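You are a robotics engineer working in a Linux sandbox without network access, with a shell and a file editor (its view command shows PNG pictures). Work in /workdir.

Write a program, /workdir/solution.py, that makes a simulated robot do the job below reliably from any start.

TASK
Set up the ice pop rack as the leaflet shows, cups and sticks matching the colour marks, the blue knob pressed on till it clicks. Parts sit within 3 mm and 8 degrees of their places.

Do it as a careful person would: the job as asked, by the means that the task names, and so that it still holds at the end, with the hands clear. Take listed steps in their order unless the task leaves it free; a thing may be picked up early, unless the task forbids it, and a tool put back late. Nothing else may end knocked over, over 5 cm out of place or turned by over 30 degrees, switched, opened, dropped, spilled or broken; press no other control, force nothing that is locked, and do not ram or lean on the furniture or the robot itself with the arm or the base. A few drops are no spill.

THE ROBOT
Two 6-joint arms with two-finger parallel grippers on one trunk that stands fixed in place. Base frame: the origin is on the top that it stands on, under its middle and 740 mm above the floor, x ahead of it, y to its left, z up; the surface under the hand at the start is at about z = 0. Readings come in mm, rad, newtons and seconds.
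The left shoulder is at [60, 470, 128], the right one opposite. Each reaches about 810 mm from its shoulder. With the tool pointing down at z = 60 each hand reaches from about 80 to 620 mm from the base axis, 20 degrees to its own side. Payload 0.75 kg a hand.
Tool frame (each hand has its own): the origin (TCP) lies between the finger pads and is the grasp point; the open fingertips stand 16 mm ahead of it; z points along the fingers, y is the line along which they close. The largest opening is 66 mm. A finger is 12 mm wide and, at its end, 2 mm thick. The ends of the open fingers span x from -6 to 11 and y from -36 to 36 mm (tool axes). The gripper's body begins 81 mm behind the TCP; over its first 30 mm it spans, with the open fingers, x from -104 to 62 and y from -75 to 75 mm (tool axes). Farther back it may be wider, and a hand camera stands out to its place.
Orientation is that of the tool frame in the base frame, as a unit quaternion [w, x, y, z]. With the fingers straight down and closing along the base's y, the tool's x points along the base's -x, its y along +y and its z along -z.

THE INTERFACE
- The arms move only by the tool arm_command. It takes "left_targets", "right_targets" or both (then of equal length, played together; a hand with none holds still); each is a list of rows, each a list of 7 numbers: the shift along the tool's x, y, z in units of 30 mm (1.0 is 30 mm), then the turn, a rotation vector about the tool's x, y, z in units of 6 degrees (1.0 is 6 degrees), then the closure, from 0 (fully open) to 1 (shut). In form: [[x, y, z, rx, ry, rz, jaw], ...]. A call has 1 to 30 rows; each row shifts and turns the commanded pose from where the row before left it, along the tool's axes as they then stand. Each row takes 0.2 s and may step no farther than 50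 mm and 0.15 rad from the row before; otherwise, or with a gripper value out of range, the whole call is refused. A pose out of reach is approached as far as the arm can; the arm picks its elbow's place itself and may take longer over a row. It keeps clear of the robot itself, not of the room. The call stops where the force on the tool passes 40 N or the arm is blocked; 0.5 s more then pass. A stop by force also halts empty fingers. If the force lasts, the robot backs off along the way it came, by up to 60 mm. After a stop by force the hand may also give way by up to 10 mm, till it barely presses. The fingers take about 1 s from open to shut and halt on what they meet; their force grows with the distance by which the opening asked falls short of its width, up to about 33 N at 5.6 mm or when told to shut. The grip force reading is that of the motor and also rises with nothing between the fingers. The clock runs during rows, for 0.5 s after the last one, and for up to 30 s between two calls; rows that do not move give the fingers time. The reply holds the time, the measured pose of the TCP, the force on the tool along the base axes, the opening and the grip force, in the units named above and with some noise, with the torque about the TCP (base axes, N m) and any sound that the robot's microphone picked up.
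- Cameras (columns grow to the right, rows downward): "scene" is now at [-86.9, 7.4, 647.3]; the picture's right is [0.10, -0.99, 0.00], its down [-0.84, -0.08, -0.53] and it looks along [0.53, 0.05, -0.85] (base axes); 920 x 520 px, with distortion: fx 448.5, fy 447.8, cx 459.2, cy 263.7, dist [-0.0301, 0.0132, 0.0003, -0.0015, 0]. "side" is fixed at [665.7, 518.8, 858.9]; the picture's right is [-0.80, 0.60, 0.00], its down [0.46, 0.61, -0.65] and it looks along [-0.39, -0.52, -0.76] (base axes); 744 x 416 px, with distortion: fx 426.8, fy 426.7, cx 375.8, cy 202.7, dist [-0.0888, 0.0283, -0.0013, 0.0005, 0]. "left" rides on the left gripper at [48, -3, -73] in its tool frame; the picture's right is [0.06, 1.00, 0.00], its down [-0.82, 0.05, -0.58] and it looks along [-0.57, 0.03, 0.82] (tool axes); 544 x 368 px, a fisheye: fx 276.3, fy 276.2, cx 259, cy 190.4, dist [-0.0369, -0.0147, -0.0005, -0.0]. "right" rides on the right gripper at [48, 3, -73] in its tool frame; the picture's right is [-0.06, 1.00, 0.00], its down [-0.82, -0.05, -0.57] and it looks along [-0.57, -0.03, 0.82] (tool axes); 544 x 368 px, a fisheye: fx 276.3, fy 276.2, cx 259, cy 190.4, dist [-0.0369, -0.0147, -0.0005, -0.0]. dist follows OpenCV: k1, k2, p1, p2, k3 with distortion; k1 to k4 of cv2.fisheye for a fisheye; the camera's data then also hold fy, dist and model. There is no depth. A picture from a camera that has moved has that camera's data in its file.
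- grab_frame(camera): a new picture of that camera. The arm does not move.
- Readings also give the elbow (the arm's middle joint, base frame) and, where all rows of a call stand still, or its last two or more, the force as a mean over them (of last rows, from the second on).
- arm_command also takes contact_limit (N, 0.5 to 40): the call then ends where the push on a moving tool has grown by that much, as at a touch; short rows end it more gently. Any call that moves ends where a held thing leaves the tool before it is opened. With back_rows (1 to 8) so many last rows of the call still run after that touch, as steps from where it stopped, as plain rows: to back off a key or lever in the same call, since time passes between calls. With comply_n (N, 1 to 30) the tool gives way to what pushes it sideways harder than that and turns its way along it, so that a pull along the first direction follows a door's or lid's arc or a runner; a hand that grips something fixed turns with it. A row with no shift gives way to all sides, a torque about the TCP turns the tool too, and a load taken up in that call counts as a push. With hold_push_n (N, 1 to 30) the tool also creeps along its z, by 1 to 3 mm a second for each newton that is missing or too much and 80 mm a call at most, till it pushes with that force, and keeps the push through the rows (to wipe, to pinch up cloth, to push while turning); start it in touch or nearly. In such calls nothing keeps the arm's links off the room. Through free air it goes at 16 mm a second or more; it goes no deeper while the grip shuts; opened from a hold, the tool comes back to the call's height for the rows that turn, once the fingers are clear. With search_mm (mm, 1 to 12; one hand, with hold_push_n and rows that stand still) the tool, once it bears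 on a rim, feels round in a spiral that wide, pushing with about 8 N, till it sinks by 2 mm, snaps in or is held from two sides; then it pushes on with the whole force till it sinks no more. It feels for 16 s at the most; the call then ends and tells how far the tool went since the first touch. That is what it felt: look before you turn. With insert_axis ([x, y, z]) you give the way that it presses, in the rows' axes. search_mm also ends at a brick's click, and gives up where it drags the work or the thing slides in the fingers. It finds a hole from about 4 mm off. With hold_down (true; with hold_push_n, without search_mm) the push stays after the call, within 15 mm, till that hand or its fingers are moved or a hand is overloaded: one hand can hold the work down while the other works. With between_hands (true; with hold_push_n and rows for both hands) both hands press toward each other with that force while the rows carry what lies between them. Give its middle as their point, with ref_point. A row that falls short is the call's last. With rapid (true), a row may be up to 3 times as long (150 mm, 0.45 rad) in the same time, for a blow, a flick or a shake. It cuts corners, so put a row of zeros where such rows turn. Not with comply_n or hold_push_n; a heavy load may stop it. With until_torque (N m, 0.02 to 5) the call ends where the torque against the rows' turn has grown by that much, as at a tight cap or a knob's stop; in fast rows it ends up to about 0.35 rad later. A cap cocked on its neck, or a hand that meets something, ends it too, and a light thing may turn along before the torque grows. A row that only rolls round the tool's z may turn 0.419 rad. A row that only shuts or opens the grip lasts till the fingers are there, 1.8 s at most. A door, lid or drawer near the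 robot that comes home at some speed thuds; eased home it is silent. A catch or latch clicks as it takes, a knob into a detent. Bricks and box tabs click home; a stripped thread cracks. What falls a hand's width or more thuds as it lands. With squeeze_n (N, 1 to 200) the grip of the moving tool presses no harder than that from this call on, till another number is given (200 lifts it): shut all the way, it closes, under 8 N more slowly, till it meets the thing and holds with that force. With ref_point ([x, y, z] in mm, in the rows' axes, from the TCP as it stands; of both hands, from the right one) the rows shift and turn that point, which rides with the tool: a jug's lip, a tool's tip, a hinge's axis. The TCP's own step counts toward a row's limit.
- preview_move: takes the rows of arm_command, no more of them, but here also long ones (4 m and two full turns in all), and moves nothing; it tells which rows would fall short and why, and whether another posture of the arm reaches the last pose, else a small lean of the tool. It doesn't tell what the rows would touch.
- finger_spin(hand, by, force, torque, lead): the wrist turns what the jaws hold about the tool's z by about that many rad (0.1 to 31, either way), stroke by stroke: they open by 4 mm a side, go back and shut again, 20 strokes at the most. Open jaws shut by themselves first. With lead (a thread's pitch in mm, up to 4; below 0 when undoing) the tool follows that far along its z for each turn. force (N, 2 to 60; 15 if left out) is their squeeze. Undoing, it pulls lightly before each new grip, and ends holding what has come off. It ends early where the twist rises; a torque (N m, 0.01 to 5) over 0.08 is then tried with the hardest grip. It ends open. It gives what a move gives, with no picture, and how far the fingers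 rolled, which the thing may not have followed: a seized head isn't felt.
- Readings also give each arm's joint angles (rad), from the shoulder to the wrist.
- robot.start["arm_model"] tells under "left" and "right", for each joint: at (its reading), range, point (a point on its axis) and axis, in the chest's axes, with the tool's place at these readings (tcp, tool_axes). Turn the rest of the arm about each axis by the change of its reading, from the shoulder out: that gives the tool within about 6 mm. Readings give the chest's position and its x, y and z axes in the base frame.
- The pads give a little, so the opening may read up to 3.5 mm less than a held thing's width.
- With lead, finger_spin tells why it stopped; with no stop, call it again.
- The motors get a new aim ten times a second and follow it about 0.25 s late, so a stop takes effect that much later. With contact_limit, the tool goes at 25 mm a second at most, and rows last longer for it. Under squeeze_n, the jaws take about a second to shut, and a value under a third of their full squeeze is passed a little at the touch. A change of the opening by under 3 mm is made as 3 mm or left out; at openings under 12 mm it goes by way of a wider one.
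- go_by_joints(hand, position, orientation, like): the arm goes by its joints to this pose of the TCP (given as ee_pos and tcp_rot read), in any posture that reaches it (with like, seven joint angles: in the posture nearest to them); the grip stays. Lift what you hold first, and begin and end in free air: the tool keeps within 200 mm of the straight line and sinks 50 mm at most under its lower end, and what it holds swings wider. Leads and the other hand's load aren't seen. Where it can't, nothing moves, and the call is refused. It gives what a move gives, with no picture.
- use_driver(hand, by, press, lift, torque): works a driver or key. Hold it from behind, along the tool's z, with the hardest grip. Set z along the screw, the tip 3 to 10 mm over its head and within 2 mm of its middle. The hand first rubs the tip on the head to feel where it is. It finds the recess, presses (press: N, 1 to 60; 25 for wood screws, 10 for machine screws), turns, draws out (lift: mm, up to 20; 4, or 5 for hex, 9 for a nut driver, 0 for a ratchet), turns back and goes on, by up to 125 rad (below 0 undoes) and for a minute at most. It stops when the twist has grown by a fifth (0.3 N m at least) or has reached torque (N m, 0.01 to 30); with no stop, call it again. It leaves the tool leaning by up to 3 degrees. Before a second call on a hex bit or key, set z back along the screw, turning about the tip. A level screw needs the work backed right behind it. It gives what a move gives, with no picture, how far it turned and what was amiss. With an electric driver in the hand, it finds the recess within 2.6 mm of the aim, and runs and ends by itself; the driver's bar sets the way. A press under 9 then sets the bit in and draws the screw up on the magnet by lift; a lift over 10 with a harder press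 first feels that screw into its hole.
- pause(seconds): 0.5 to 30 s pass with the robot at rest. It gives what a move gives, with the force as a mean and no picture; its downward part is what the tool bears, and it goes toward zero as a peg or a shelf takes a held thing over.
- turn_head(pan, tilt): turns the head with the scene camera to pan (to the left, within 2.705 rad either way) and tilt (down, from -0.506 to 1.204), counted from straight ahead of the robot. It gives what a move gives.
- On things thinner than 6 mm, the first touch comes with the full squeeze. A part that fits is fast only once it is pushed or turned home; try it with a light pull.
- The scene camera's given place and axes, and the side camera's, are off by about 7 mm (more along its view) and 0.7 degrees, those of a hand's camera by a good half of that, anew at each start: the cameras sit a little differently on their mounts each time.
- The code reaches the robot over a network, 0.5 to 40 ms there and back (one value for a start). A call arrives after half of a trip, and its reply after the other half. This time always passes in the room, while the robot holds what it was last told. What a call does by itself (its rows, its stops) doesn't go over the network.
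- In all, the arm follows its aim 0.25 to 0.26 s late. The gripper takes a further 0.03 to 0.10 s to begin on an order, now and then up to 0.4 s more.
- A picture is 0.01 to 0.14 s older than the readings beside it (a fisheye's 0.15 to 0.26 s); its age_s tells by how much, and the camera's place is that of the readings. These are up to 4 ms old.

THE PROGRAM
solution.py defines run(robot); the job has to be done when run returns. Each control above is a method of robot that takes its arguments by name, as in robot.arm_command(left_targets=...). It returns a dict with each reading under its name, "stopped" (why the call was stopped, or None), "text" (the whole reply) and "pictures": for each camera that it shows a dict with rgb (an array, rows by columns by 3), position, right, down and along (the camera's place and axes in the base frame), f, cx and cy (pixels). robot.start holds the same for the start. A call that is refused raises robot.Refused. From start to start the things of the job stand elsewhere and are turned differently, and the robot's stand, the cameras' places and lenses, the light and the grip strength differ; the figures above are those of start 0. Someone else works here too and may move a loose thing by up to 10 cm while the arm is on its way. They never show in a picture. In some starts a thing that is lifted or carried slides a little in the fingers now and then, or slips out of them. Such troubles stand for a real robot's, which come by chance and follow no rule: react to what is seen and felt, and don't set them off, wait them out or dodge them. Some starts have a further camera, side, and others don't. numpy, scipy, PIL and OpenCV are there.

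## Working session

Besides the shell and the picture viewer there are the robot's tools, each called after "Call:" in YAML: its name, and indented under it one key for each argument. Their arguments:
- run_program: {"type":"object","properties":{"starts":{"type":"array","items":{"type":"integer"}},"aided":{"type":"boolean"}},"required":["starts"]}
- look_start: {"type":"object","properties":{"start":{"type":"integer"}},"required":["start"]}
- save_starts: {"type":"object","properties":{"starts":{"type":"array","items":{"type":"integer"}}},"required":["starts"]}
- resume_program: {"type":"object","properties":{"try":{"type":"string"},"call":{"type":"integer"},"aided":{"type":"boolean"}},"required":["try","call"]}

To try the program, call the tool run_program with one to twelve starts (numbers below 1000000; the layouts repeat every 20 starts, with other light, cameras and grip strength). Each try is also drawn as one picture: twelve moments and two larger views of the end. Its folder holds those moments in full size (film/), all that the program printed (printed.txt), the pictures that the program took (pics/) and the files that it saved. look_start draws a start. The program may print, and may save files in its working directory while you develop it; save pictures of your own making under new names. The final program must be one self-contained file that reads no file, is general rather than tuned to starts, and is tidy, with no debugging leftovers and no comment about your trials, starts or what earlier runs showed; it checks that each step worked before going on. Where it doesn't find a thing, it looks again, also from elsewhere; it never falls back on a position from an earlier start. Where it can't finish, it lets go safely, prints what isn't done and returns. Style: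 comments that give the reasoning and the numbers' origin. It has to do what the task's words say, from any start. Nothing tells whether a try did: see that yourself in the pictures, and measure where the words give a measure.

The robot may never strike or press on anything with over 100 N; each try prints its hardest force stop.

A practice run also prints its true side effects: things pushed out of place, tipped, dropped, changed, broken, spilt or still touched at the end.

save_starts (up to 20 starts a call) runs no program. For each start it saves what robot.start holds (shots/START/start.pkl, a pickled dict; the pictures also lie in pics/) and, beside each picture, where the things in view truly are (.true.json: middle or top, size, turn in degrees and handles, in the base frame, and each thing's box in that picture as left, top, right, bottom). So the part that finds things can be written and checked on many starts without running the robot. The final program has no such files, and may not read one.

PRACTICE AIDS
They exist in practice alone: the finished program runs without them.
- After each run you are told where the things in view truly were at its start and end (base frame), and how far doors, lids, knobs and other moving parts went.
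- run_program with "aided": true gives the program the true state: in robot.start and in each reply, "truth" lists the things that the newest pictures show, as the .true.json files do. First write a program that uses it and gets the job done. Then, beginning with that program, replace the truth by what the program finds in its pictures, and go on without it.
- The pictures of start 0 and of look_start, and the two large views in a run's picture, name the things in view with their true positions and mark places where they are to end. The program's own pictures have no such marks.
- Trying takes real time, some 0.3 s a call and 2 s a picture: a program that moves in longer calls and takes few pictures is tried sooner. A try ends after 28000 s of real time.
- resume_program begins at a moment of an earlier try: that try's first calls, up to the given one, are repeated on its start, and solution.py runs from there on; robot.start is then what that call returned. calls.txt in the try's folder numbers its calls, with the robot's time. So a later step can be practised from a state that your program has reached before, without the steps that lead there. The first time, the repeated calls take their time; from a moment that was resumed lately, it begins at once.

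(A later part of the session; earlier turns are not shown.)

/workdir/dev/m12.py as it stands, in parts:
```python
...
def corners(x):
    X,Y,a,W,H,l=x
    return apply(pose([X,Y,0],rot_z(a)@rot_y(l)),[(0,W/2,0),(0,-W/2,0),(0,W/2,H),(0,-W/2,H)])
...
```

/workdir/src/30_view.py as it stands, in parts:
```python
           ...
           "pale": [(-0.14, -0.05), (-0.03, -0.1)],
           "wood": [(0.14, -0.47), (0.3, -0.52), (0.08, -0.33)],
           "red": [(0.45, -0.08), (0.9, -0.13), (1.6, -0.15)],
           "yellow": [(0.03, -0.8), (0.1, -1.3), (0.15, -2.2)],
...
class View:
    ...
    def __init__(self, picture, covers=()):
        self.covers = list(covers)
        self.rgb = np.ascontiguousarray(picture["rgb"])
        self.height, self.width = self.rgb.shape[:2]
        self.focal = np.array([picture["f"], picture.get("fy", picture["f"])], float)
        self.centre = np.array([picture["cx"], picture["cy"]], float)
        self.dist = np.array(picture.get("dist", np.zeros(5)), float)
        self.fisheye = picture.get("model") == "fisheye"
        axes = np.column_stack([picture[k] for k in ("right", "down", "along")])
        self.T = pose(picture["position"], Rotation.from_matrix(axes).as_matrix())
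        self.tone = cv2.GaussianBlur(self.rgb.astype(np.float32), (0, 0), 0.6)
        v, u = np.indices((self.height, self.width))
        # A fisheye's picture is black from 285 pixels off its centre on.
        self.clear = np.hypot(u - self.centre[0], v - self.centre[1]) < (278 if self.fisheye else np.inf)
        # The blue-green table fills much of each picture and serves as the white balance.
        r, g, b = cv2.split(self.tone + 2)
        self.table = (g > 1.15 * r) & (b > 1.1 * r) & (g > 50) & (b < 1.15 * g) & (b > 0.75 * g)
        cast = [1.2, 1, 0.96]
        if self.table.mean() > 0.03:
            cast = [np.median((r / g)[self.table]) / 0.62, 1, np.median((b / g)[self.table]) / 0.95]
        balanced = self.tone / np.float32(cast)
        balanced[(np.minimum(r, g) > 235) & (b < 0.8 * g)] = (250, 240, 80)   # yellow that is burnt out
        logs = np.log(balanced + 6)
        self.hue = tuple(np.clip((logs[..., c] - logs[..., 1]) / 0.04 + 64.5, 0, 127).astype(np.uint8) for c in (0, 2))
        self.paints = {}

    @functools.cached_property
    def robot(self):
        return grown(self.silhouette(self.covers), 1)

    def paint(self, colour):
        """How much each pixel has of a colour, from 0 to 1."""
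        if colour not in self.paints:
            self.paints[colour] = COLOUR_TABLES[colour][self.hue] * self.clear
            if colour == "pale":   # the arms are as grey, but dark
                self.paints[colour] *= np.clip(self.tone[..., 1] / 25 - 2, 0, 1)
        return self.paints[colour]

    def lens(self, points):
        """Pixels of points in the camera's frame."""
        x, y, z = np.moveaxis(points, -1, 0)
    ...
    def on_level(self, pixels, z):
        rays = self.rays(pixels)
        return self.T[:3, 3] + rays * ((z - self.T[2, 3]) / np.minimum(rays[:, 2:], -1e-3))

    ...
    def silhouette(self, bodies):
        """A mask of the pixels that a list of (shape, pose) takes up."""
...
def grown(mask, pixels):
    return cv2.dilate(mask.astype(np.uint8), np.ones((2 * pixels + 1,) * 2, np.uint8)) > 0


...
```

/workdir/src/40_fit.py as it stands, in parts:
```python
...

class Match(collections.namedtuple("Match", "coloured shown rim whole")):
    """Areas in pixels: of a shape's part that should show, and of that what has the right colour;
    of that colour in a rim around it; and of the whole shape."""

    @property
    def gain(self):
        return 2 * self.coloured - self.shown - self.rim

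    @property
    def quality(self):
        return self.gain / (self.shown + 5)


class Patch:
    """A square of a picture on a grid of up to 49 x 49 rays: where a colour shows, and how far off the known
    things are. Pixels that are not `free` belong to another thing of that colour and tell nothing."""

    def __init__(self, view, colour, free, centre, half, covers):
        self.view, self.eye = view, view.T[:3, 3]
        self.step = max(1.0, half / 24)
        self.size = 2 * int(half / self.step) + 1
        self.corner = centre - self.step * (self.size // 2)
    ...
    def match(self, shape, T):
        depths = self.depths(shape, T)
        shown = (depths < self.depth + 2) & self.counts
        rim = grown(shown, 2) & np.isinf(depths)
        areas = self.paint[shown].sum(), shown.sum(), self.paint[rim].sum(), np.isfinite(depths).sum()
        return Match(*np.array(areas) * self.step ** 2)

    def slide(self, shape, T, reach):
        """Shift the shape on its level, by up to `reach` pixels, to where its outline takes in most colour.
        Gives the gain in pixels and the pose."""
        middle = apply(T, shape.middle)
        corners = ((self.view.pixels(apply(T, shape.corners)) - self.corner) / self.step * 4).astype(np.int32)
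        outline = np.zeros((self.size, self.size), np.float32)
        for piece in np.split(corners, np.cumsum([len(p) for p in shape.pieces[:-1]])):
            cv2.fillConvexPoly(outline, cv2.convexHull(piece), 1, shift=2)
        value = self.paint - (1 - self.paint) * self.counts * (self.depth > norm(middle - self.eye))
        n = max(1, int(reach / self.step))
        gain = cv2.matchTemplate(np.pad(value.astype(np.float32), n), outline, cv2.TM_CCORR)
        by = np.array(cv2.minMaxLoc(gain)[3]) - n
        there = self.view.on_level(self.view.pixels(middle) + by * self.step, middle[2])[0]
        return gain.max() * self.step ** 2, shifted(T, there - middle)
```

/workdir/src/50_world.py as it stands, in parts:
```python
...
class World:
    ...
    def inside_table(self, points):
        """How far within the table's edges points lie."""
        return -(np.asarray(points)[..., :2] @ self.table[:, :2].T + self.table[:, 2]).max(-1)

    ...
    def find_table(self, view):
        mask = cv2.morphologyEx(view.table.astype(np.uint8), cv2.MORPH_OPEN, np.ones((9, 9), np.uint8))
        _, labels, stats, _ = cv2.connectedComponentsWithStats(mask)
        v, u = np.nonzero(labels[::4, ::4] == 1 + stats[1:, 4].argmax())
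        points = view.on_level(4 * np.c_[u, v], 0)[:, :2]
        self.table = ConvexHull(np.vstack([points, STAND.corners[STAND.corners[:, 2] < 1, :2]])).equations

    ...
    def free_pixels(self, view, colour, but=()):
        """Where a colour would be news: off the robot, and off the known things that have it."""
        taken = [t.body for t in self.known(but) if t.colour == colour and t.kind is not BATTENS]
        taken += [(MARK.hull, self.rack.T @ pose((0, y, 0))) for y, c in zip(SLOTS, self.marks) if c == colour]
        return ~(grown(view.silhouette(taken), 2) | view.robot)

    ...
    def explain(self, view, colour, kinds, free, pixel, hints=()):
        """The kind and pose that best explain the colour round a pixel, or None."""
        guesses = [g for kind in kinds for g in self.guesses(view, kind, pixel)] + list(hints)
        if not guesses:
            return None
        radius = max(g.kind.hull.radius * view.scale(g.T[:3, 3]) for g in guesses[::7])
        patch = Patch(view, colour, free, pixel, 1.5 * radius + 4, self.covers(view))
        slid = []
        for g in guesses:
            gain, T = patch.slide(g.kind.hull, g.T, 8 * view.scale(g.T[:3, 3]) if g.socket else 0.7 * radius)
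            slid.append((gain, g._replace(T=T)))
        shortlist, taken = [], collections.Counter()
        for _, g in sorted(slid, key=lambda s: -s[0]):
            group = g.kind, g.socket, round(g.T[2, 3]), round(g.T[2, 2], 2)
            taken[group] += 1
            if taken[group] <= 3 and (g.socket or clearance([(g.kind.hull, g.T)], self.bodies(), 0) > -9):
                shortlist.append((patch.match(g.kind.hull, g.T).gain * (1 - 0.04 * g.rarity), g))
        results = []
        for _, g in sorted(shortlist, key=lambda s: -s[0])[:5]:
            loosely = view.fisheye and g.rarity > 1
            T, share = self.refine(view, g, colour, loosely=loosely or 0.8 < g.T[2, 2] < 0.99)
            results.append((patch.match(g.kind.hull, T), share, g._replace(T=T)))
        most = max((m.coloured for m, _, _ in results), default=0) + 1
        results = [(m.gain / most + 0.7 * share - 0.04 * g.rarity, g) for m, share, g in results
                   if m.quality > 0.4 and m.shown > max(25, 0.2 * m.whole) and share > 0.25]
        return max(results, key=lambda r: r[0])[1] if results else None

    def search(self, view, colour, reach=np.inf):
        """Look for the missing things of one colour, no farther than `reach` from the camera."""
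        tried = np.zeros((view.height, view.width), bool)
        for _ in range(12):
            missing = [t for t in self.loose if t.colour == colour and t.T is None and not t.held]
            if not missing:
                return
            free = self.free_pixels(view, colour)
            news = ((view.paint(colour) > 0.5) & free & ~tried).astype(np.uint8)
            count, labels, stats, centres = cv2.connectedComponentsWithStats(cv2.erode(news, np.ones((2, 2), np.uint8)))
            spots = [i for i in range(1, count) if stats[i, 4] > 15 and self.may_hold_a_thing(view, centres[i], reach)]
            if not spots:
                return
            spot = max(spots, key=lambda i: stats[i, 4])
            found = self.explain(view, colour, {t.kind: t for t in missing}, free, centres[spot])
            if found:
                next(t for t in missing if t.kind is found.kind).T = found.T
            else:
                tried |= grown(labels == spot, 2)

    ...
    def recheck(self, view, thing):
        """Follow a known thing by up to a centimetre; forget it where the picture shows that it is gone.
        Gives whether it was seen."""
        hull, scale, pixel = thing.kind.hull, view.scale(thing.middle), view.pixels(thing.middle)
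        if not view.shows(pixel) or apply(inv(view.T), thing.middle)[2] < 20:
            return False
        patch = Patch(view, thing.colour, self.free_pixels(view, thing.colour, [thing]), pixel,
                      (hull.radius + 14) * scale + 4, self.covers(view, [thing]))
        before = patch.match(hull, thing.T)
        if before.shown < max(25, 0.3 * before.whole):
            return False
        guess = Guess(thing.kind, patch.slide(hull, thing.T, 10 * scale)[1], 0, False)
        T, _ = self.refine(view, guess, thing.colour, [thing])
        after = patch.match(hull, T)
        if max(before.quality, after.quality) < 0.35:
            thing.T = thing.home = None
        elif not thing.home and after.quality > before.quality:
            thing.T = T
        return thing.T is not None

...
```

View /tmp/a.png

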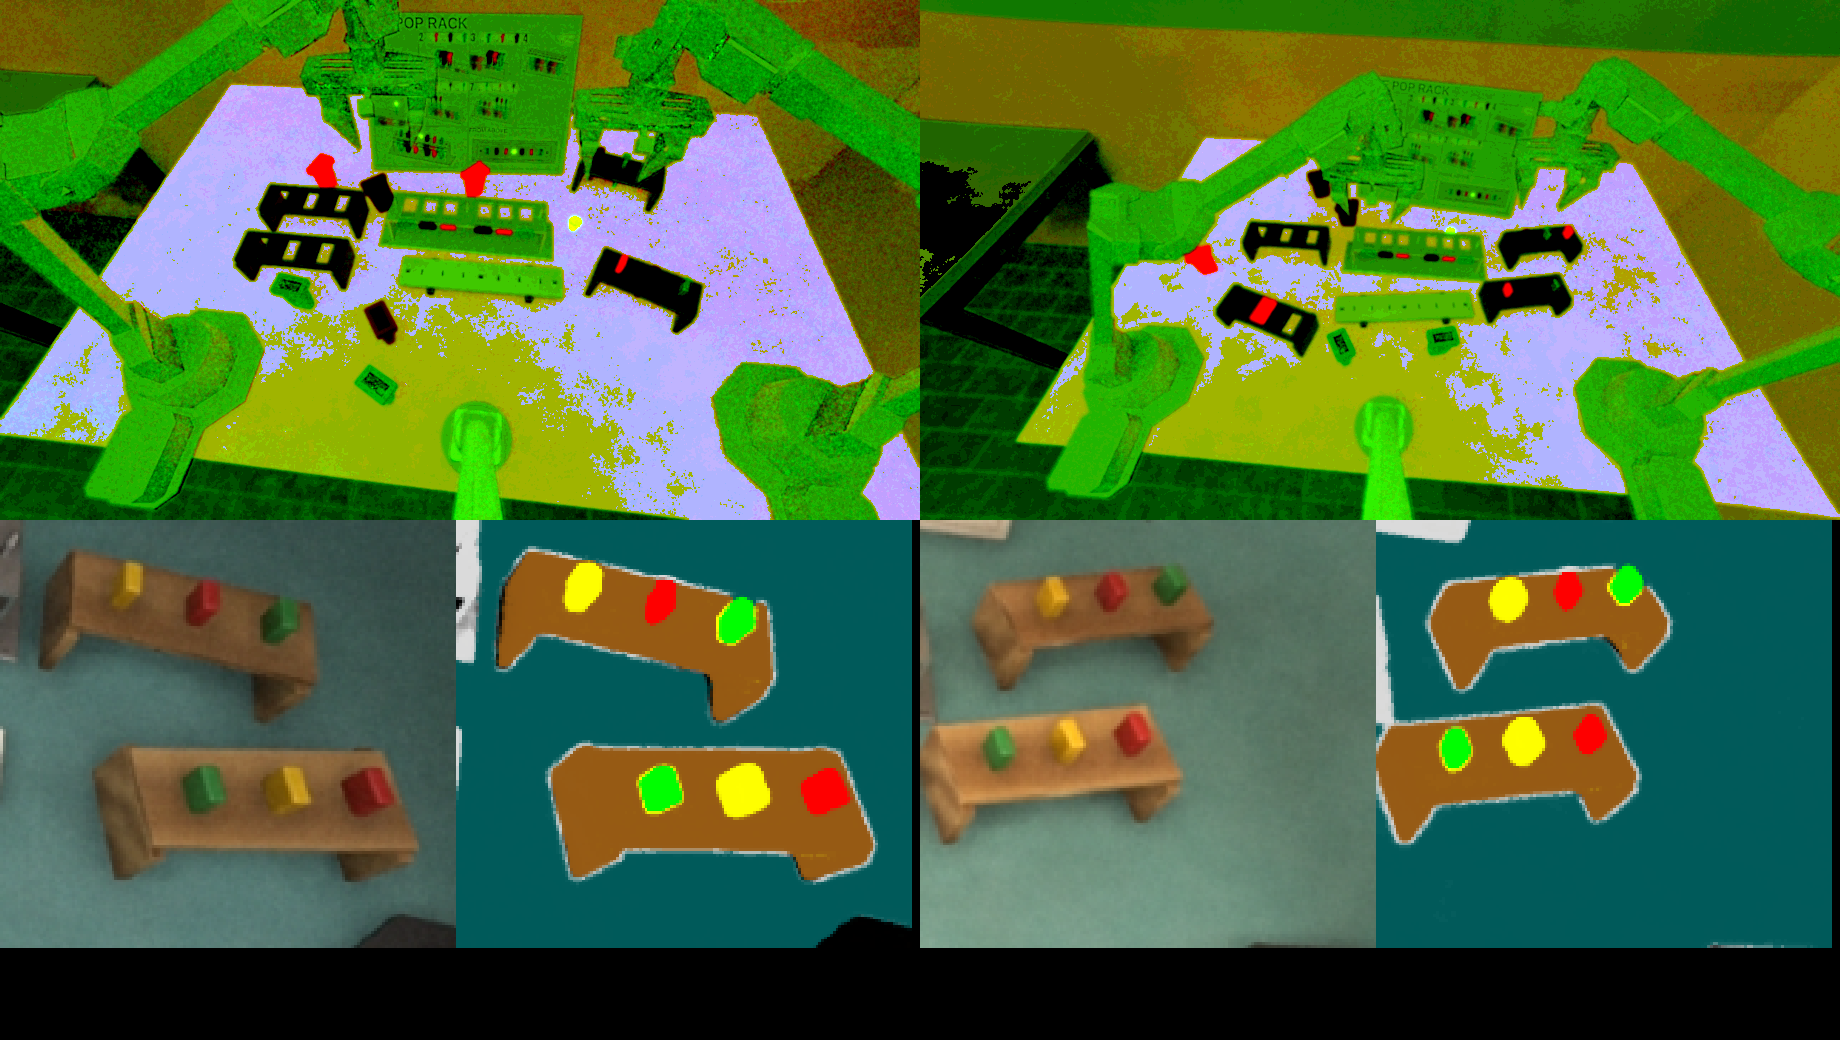

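```bash
cd /workdir; python - <<'E'
p='/workdir/src/30_view.py';s=open(p).read()
a=s.index('        r, g, b = cv2.split');b=s.index('        balanced = ')
s=s[:a]+'''        r, g, b = cv2.split(self.tone + 2)
        cast = [1.15, 1, 0.92]
        for _ in range(2):
            red, blue = r / g / cast[0], b / g / cast[2]
            self.table = (red < 0.75) & (red > 0.45) & (blue > 0.85) & (blue < 1.2) & (g > 40)
            if self.table.mean() > 0.03:
                cast = [np.median((r / g)[self.table]) / 0.62, 1, np.median((b / g)[self.table]) / 0.95]
'''+s[b:]
s=s.replace('(0.45, -0.08), (0.9, -0.13),','(0.45, -0.08), (0.7, -0.3), (0.9, -0.13),').replace('(0.3, -0.52)','(0.25, -0.52)')
open(p,'w').write(s)
p='/workdir/src/40_fit.py';s=open(p).read()
a=s.index('class Match');b=s.index('class Patch')
s=s[:a]+'''# How a shape meets a colour. In pixels: `whole` is its area, `shown` the part that is not hidden, and `gain` the
# colour that it takes in less what it lacks or leaves just outside. `quality` (up to 1) leaves out the blurred border.
Match = collections.namedtuple("Match", "whole shown gain quality")


'''+s[b:]
a=s.index('        rim = grown(shown, 2)');b=s.index('    def slide(')
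s=s[:a]+'''        whole = np.isfinite(depths)
        gain = (2 * self.paint[shown] - 1).sum() - self.paint[grown(shown, 2) & ~whole].sum()
        core = shown & ~grown(~whole | (depths > self.depth + 2), 1)
        rim = grown(shown, 3) & ~grown(whole, 1) & self.counts
        quality = self.paint[core].sum() / (core.sum() + 1) - self.paint[rim].sum() / (rim.sum() + 1)
        return Match(*self.step ** 2 * np.array([whole.sum(), shown.sum(), gain]), quality)

'''+s[b:]
open(p,'w').write(s)
p='/workdir/src/50_world.py';s=open(p).read()
s=s.replace('''        v, u = np.nonzero(labels[::4, ::4] == 1 + stats[1:, 4].argmax())
''','''        v, u = np.nonzero((labels > 0) & (stats[labels, 4] > 1500) & (np.indices(mask.shape) % 4 == 0).all(0))
''').replace('4 * np.c_[u, v]','np.c_[u, v]')
s=s.replace("most = max((m.coloured for m, _, _ in results), default=0) + 1","most = max((m.shown * m.quality for m, _, _ in results), default=0) + 1")
s=s.replace("m.quality > 0.4 and","m.quality > 0.6 and").replace("max(before.quality, after.quality) < 0.35","max(before.quality, after.quality) < 0.55").replace("after.quality > before.quality","after.gain > before.gain")
open(p,'w').write(s)
E
cd dev; (python t_survey.py 0 1 2 3 4 5 6 7 8 9 > /tmp/o1 &  python t_survey.py 10 11 12 13 14 15 16 17 18 19 > /tmp/o2; wait); cat /tmp/o1 /tmp/o2 | sed 's/ice pop //g; s/ ; / /g'
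```

```text
0 rygygr [324. -55.] -0.5 leaf [514. -89.] -5 table -740.0 590.0 -165.0 760.0 1.8+6.9s off yellow stick [-3. -5. -6.] yaw -11 tilt 0/0
1 rygygr [378. -49.] -0.3 leaf [555. -29.] 5 table -975.0 650.0 -165.0 970.0 1.6+8.3s MISS red stick [247.0, -370.0, 48.0] MISS red stick [468.0, -280.0, 48.0]
2 rygygr [399. -40.] 0.5 leaf [605. -21.] -8 table -735.0 675.0 -165.0 850.0 1.6+8.6s MISS yellow stick [480.0, -240.0, 48.0] off green cup [22. 16. -1.] yaw 3 tilt 1/0 off yellow cup [15. 19. -0.] yaw 2 tilt 1/0 off red cup [21. 12.  0.] yaw 1 tilt 0/0 MISS red stick [470.0, -291.0, 48.0] off lock knob [22.  9. -0.] yaw -14 tilt 0/0 EXTRA the yellow stick [ 529. -240.   77.]
3 rygygr [372.  37.] -0.6 leaf [535.  50.] 4 table -675.0 780.0 -165.0 815.0 1.6+7.0s off red stick [-16. -15.   8.] yaw -4 tilt 1/0 off yellow stick [-15. -14.   7.] yaw -2 tilt 1/0 MISS green stick [521.0, -304.0, 48.0] MISS red stick [534.0, -254.0, 48.0] off stick rest [-16. -14.   7.] yaw -1 tilt 1/0
4 rygygr [324.   6.] 0.1 leaf [503. -14.] -8 table -685.0 720.0 -165.0 775.0 1.6+9.1s
5 rygygr [371. -42.] -0.2 leaf [564. -85.] -6 table -705.0 640.0 -165.0 795.0 1.5+7.9s MISS red stick [289.0, -338.0, 48.0] off yellow stick [-12.  18.  -2.] yaw -10 tilt 1/0 off green cup [ 1. -3. -1.] yaw 14 tilt 0/0 off green stick [-2. 13. -6.] yaw -12 tilt 1/0 MISS yellow cup [586.0, 212.0, 37.0] off green stick [-11.  21.  -4.] yaw -2 tilt 1/0 MISS red stick [427.0, -352.0, 48.0]
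6 rygygr [391. -40.] 0.3 leaf [571.  55.] -11 table -735.0 660.0 -165.0 805.0 1.3+7.1s off red cup [18. 14. -1.] yaw -11 tilt 0/0 MISS red stick [449.0, -316.0, 48.0] MISS lock knob [565.0, -378.0, 13.0]
7 rygygr [ 329. -100.] -0.2 leaf [ 504. -122.] 3 table -800.0 595.0 -165.0 780.0 1.4+7.3s MISS red stick [248.0, -483.0, 48.0] MISS red stick [418.0, -335.0, 48.0]
8 rygygr [371. -49.] -0.0 leaf [553. -49.] 6 table -750.0 645.0 -165.0 815.0 1.4+7.2s MISS yellow cup [448.0, 422.0, 37.0] MISS red stick [423.0, -356.0, 48.0] EXTRA the red stick [-87. -97.   6.]
9 rygygr [386. -52.] 0.5 leaf [ 529. -138.] -6 table -760.0 625.0 -165.0 840.0 1.1+5.2s MISS red cup [83.0, 85.0, 37.0] MISS red stick [239.0, -385.0, 48.0] MISS red cup [458.0, -62.0, 37.0] MISS red stick [432.0, -349.0, 48.0] EXTRA the red cup [-81. 228.  42.] EXTRA the red cup [-89. 147.  13.] EXTRA the red stick [106.  87.  22.] EXTRA the red stick [437. -63.  98.]
10 rygygr [370. -43.] 0.4 leaf [472.  12.] 0 table -740.0 655.0 -165.0 810.0 1.7+8.6s
11 rygygr [370. -52.] -0.5 leaf [ 530. -121.] -2 table -755.0 640.0 -165.0 775.0 1.6+7.2s off red cup [  0.   0. -10.] yaw 7 tilt 25/17
12 rygygr [388. -50.] -0.2 leaf [559.  30.] -5 table -750.0 635.0 -165.0 840.0 1.4+9.2s MISS red cup [370.0, 289.0, 41.0] MISS red stick [506.0, -330.0, 48.0] EXTRA the red cup [-98. 601.  13.] EXTRA the red stick [364. 276.  88.]
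13 rygygr [ 383. -149.] -0.3 leaf [ 555. -233.] -2 table -840.0 560.0 -165.0 835.0 1.6+10.1s MISS red cup [460.0, -166.0, 37.0] MISS red stick [246.0, -496.0, 48.0] MISS red stick [464.0, -484.0, 48.0]
14 rygygr [331.  50.] -0.6 leaf [516.  63.] 7 table -640.0 755.0 -165.0 775.0 1.5+6.5s
15 rygygr [384.  59.] -0.1 leaf [588.  86.] 1 table -635.0 825.0 -165.0 820.0 1.4+8.2s MISS green stick [511.0, -313.0, 48.0] MISS red stick [506.0, -261.0, 48.0] EXTRA the green stick [ 545. -306.   73.]
16 rygygr [393.  42.] -0.7 leaf [582.  71.] 10 table -660.0 745.0 -165.0 845.0 1.2+6.5s MISS red cup [483.0, 229.0, 37.0] MISS yellow stick [540.0, -176.0, 48.0] off yellow cup [24. -3. -0.] yaw -8 tilt 1/0 MISS red stick [543.0, -228.0, 48.0]
17 rygygr [311.  -1.] 0.2 leaf [499.  65.] 9 table -685.0 690.0 -165.0 745.0 1.3+4.2s
18 rygygr [385.  51.] -0.4 leaf [555.  68.] 0 table -650.0 765.0 -165.0 835.0 1.1+6.7s MISS red stick [326.0, -325.0, 48.0] MISS red stick [429.0, -266.0, 48.0]
19 rygygr [381.  12.] 0.8 leaf [569. -45.] -1 table -675.0 715.0 -165.0 825.0 1.3+7.2s MISS red cup [493.0, 225.0, 37.0] MISS red stick [325.0, -341.0, 48.0] MISS red stick [465.0, -297.0, 48.0] EXTRA the red cup [ 33. 734.  39.]
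```

```bash
cd /workdir; python - <<'E'
p='/workdir/src/30_view.py';s=open(p).read()
s=s.replace('''    def paint(self, colour):''','''    @functools.cached_property
    def ground(self):
        """For every fourth pixel, the point at the table's level that it looks at."""
        pixels = np.stack(np.meshgrid(np.arange(1.5, self.width, 4), np.arange(1.5, self.height, 4)), -1)
        return self.on_level(pixels, 0).reshape(*pixels.shape[:2], 3)

    def paint(self, colour):''')
open(p,'w').write(s)
p='/workdir/src/50_world.py';s=open(p).read()
s=s.replace('''        points = view.on_level(np.c_[u, v], 0)[:, :2]
        self.table = ConvexHull(np.vstack([points, STAND.corners[STAND.corners[:, 2] < 1, :2]])).equations
''','''        self.table = ConvexHull(view.on_level(np.c_[u, v], 0)[:, :2]).equations
''')
s=s.replace('''off the robot, and off the known things that have it."""''','''over the table, off the robot, and off the known things that have it.
        The floor's tiles are red too."""''')
s=s.replace('''        return ~(grown(view.silhouette(taken), 2) | view.robot)''','''        over_table = cv2.resize((self.inside_table(view.ground) > 25).astype(np.uint8), (view.width, view.height))
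        return (over_table > 0) & ~(grown(view.silhouette(taken), 2) | view.robot)''')
s=s.replace("for _ in range(12):","for _ in range(16):")
open(p,'w').write(s)
E
cd dev; (python t_survey.py 0 1 2 3 4 5 6 7 8 9 > /tmp/o1 &  python t_survey.py 10 11 12 13 14 15 16 17 18 19 > /tmp/o2; wait); cat /tmp/o1 /tmp/o2 | sed 's/ice pop //g; s/ ; / /g; s/leaf.*+//'
```

```text
0 rygygr [324. -55.] -0.5 6.0s off yellow stick [-3. -5. -6.] yaw -11 tilt 0/0
1 rygygr [378. -49.] -0.3 5.2s
2 rygygr [399. -40.] 0.5 5.8s MISS yellow stick [480.0, -240.0, 48.0] off green cup [22. 16. -1.] yaw 3 tilt 1/0 off yellow cup [15. 19. -0.] yaw 2 tilt 1/0 off red cup [21. 12.  0.] yaw 1 tilt 0/0 MISS red stick [470.0, -291.0, 48.0] off lock knob [22.  9. -0.] yaw -14 tilt 0/0 EXTRA the red stick [ 521. -284.   77.] EXTRA the yellow stick [ 529. -240.   77.]
3 rygygr [372.  37.] -0.6 5.5s off red stick [-16. -15.   8.] yaw -4 tilt 1/0 off yellow stick [-15. -14.   7.] yaw -2 tilt 1/0 MISS green stick [521.0, -304.0, 48.0] MISS red stick [534.0, -254.0, 48.0] off stick rest [-16. -14.   7.] yaw -1 tilt 1/0
4 rygygr [324.   6.] 0.1 6.4s
5 rygygr [371. -42.] -0.2 5.0s off yellow stick [-12.  18.  -2.] yaw -10 tilt 1/0 off green cup [ 1. -3. -1.] yaw 14 tilt 0/0 off green stick [-2. 13. -6.] yaw -12 tilt 1/0 MISS yellow cup [586.0, 212.0, 37.0] off green stick [-11.  21.  -4.] yaw -2 tilt 1/0 off red stick [-11.  21.  -3.] yaw -12 tilt 1/0
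6 rygygr [391. -40.] 0.3 5.9s off red cup [18. 14. -1.] yaw -11 tilt 0/0 off red stick [33. -6. 19.] yaw 76 tilt 90/0 MISS lock knob [565.0, -378.0, 13.0]
7 rygygr [ 329. -100.] -0.2 4.8s
8 rygygr [371. -49.] -0.0 5.6s MISS yellow cup [448.0, 422.0, 37.0]
9 rygygr [386. -52.] 0.5 6.8s
10 rygygr [370. -43.] 0.4 5.6s
11 rygygr [370. -52.] -0.5 6.5s off red cup [  0.   0. -10.] yaw 7 tilt 25/17
12 rygygr [388. -50.] -0.2 5.7s MISS red stick [506.0, -330.0, 48.0]
13 rygygr [ 383. -149.] -0.3 6.0s off red cup [ 6. -1.  7.] yaw -0 tilt 29/0
14 rygygr [331.  50.] -0.6 5.8s
15 rygygr [384.  59.] -0.1 6.0s MISS green stick [511.0, -313.0, 48.0] MISS red stick [506.0, -261.0, 48.0] EXTRA the green stick [ 545. -306.   73.]
16 rygygr [393.  42.] -0.7 5.5s off red cup [23. -5. -1.] yaw 4 tilt 0/0 MISS yellow stick [540.0, -176.0, 48.0] off yellow cup [24. -3. -0.] yaw -8 tilt 1/0 MISS red stick [543.0, -228.0, 48.0] EXTRA the red stick [ 593. -243.   74.]
17 rygygr [311.  -1.] 0.2 5.7s
18 rygygr [385.  51.] -0.4 5.4s
19 rygygr [381.  12.] 0.8 5.2s
```

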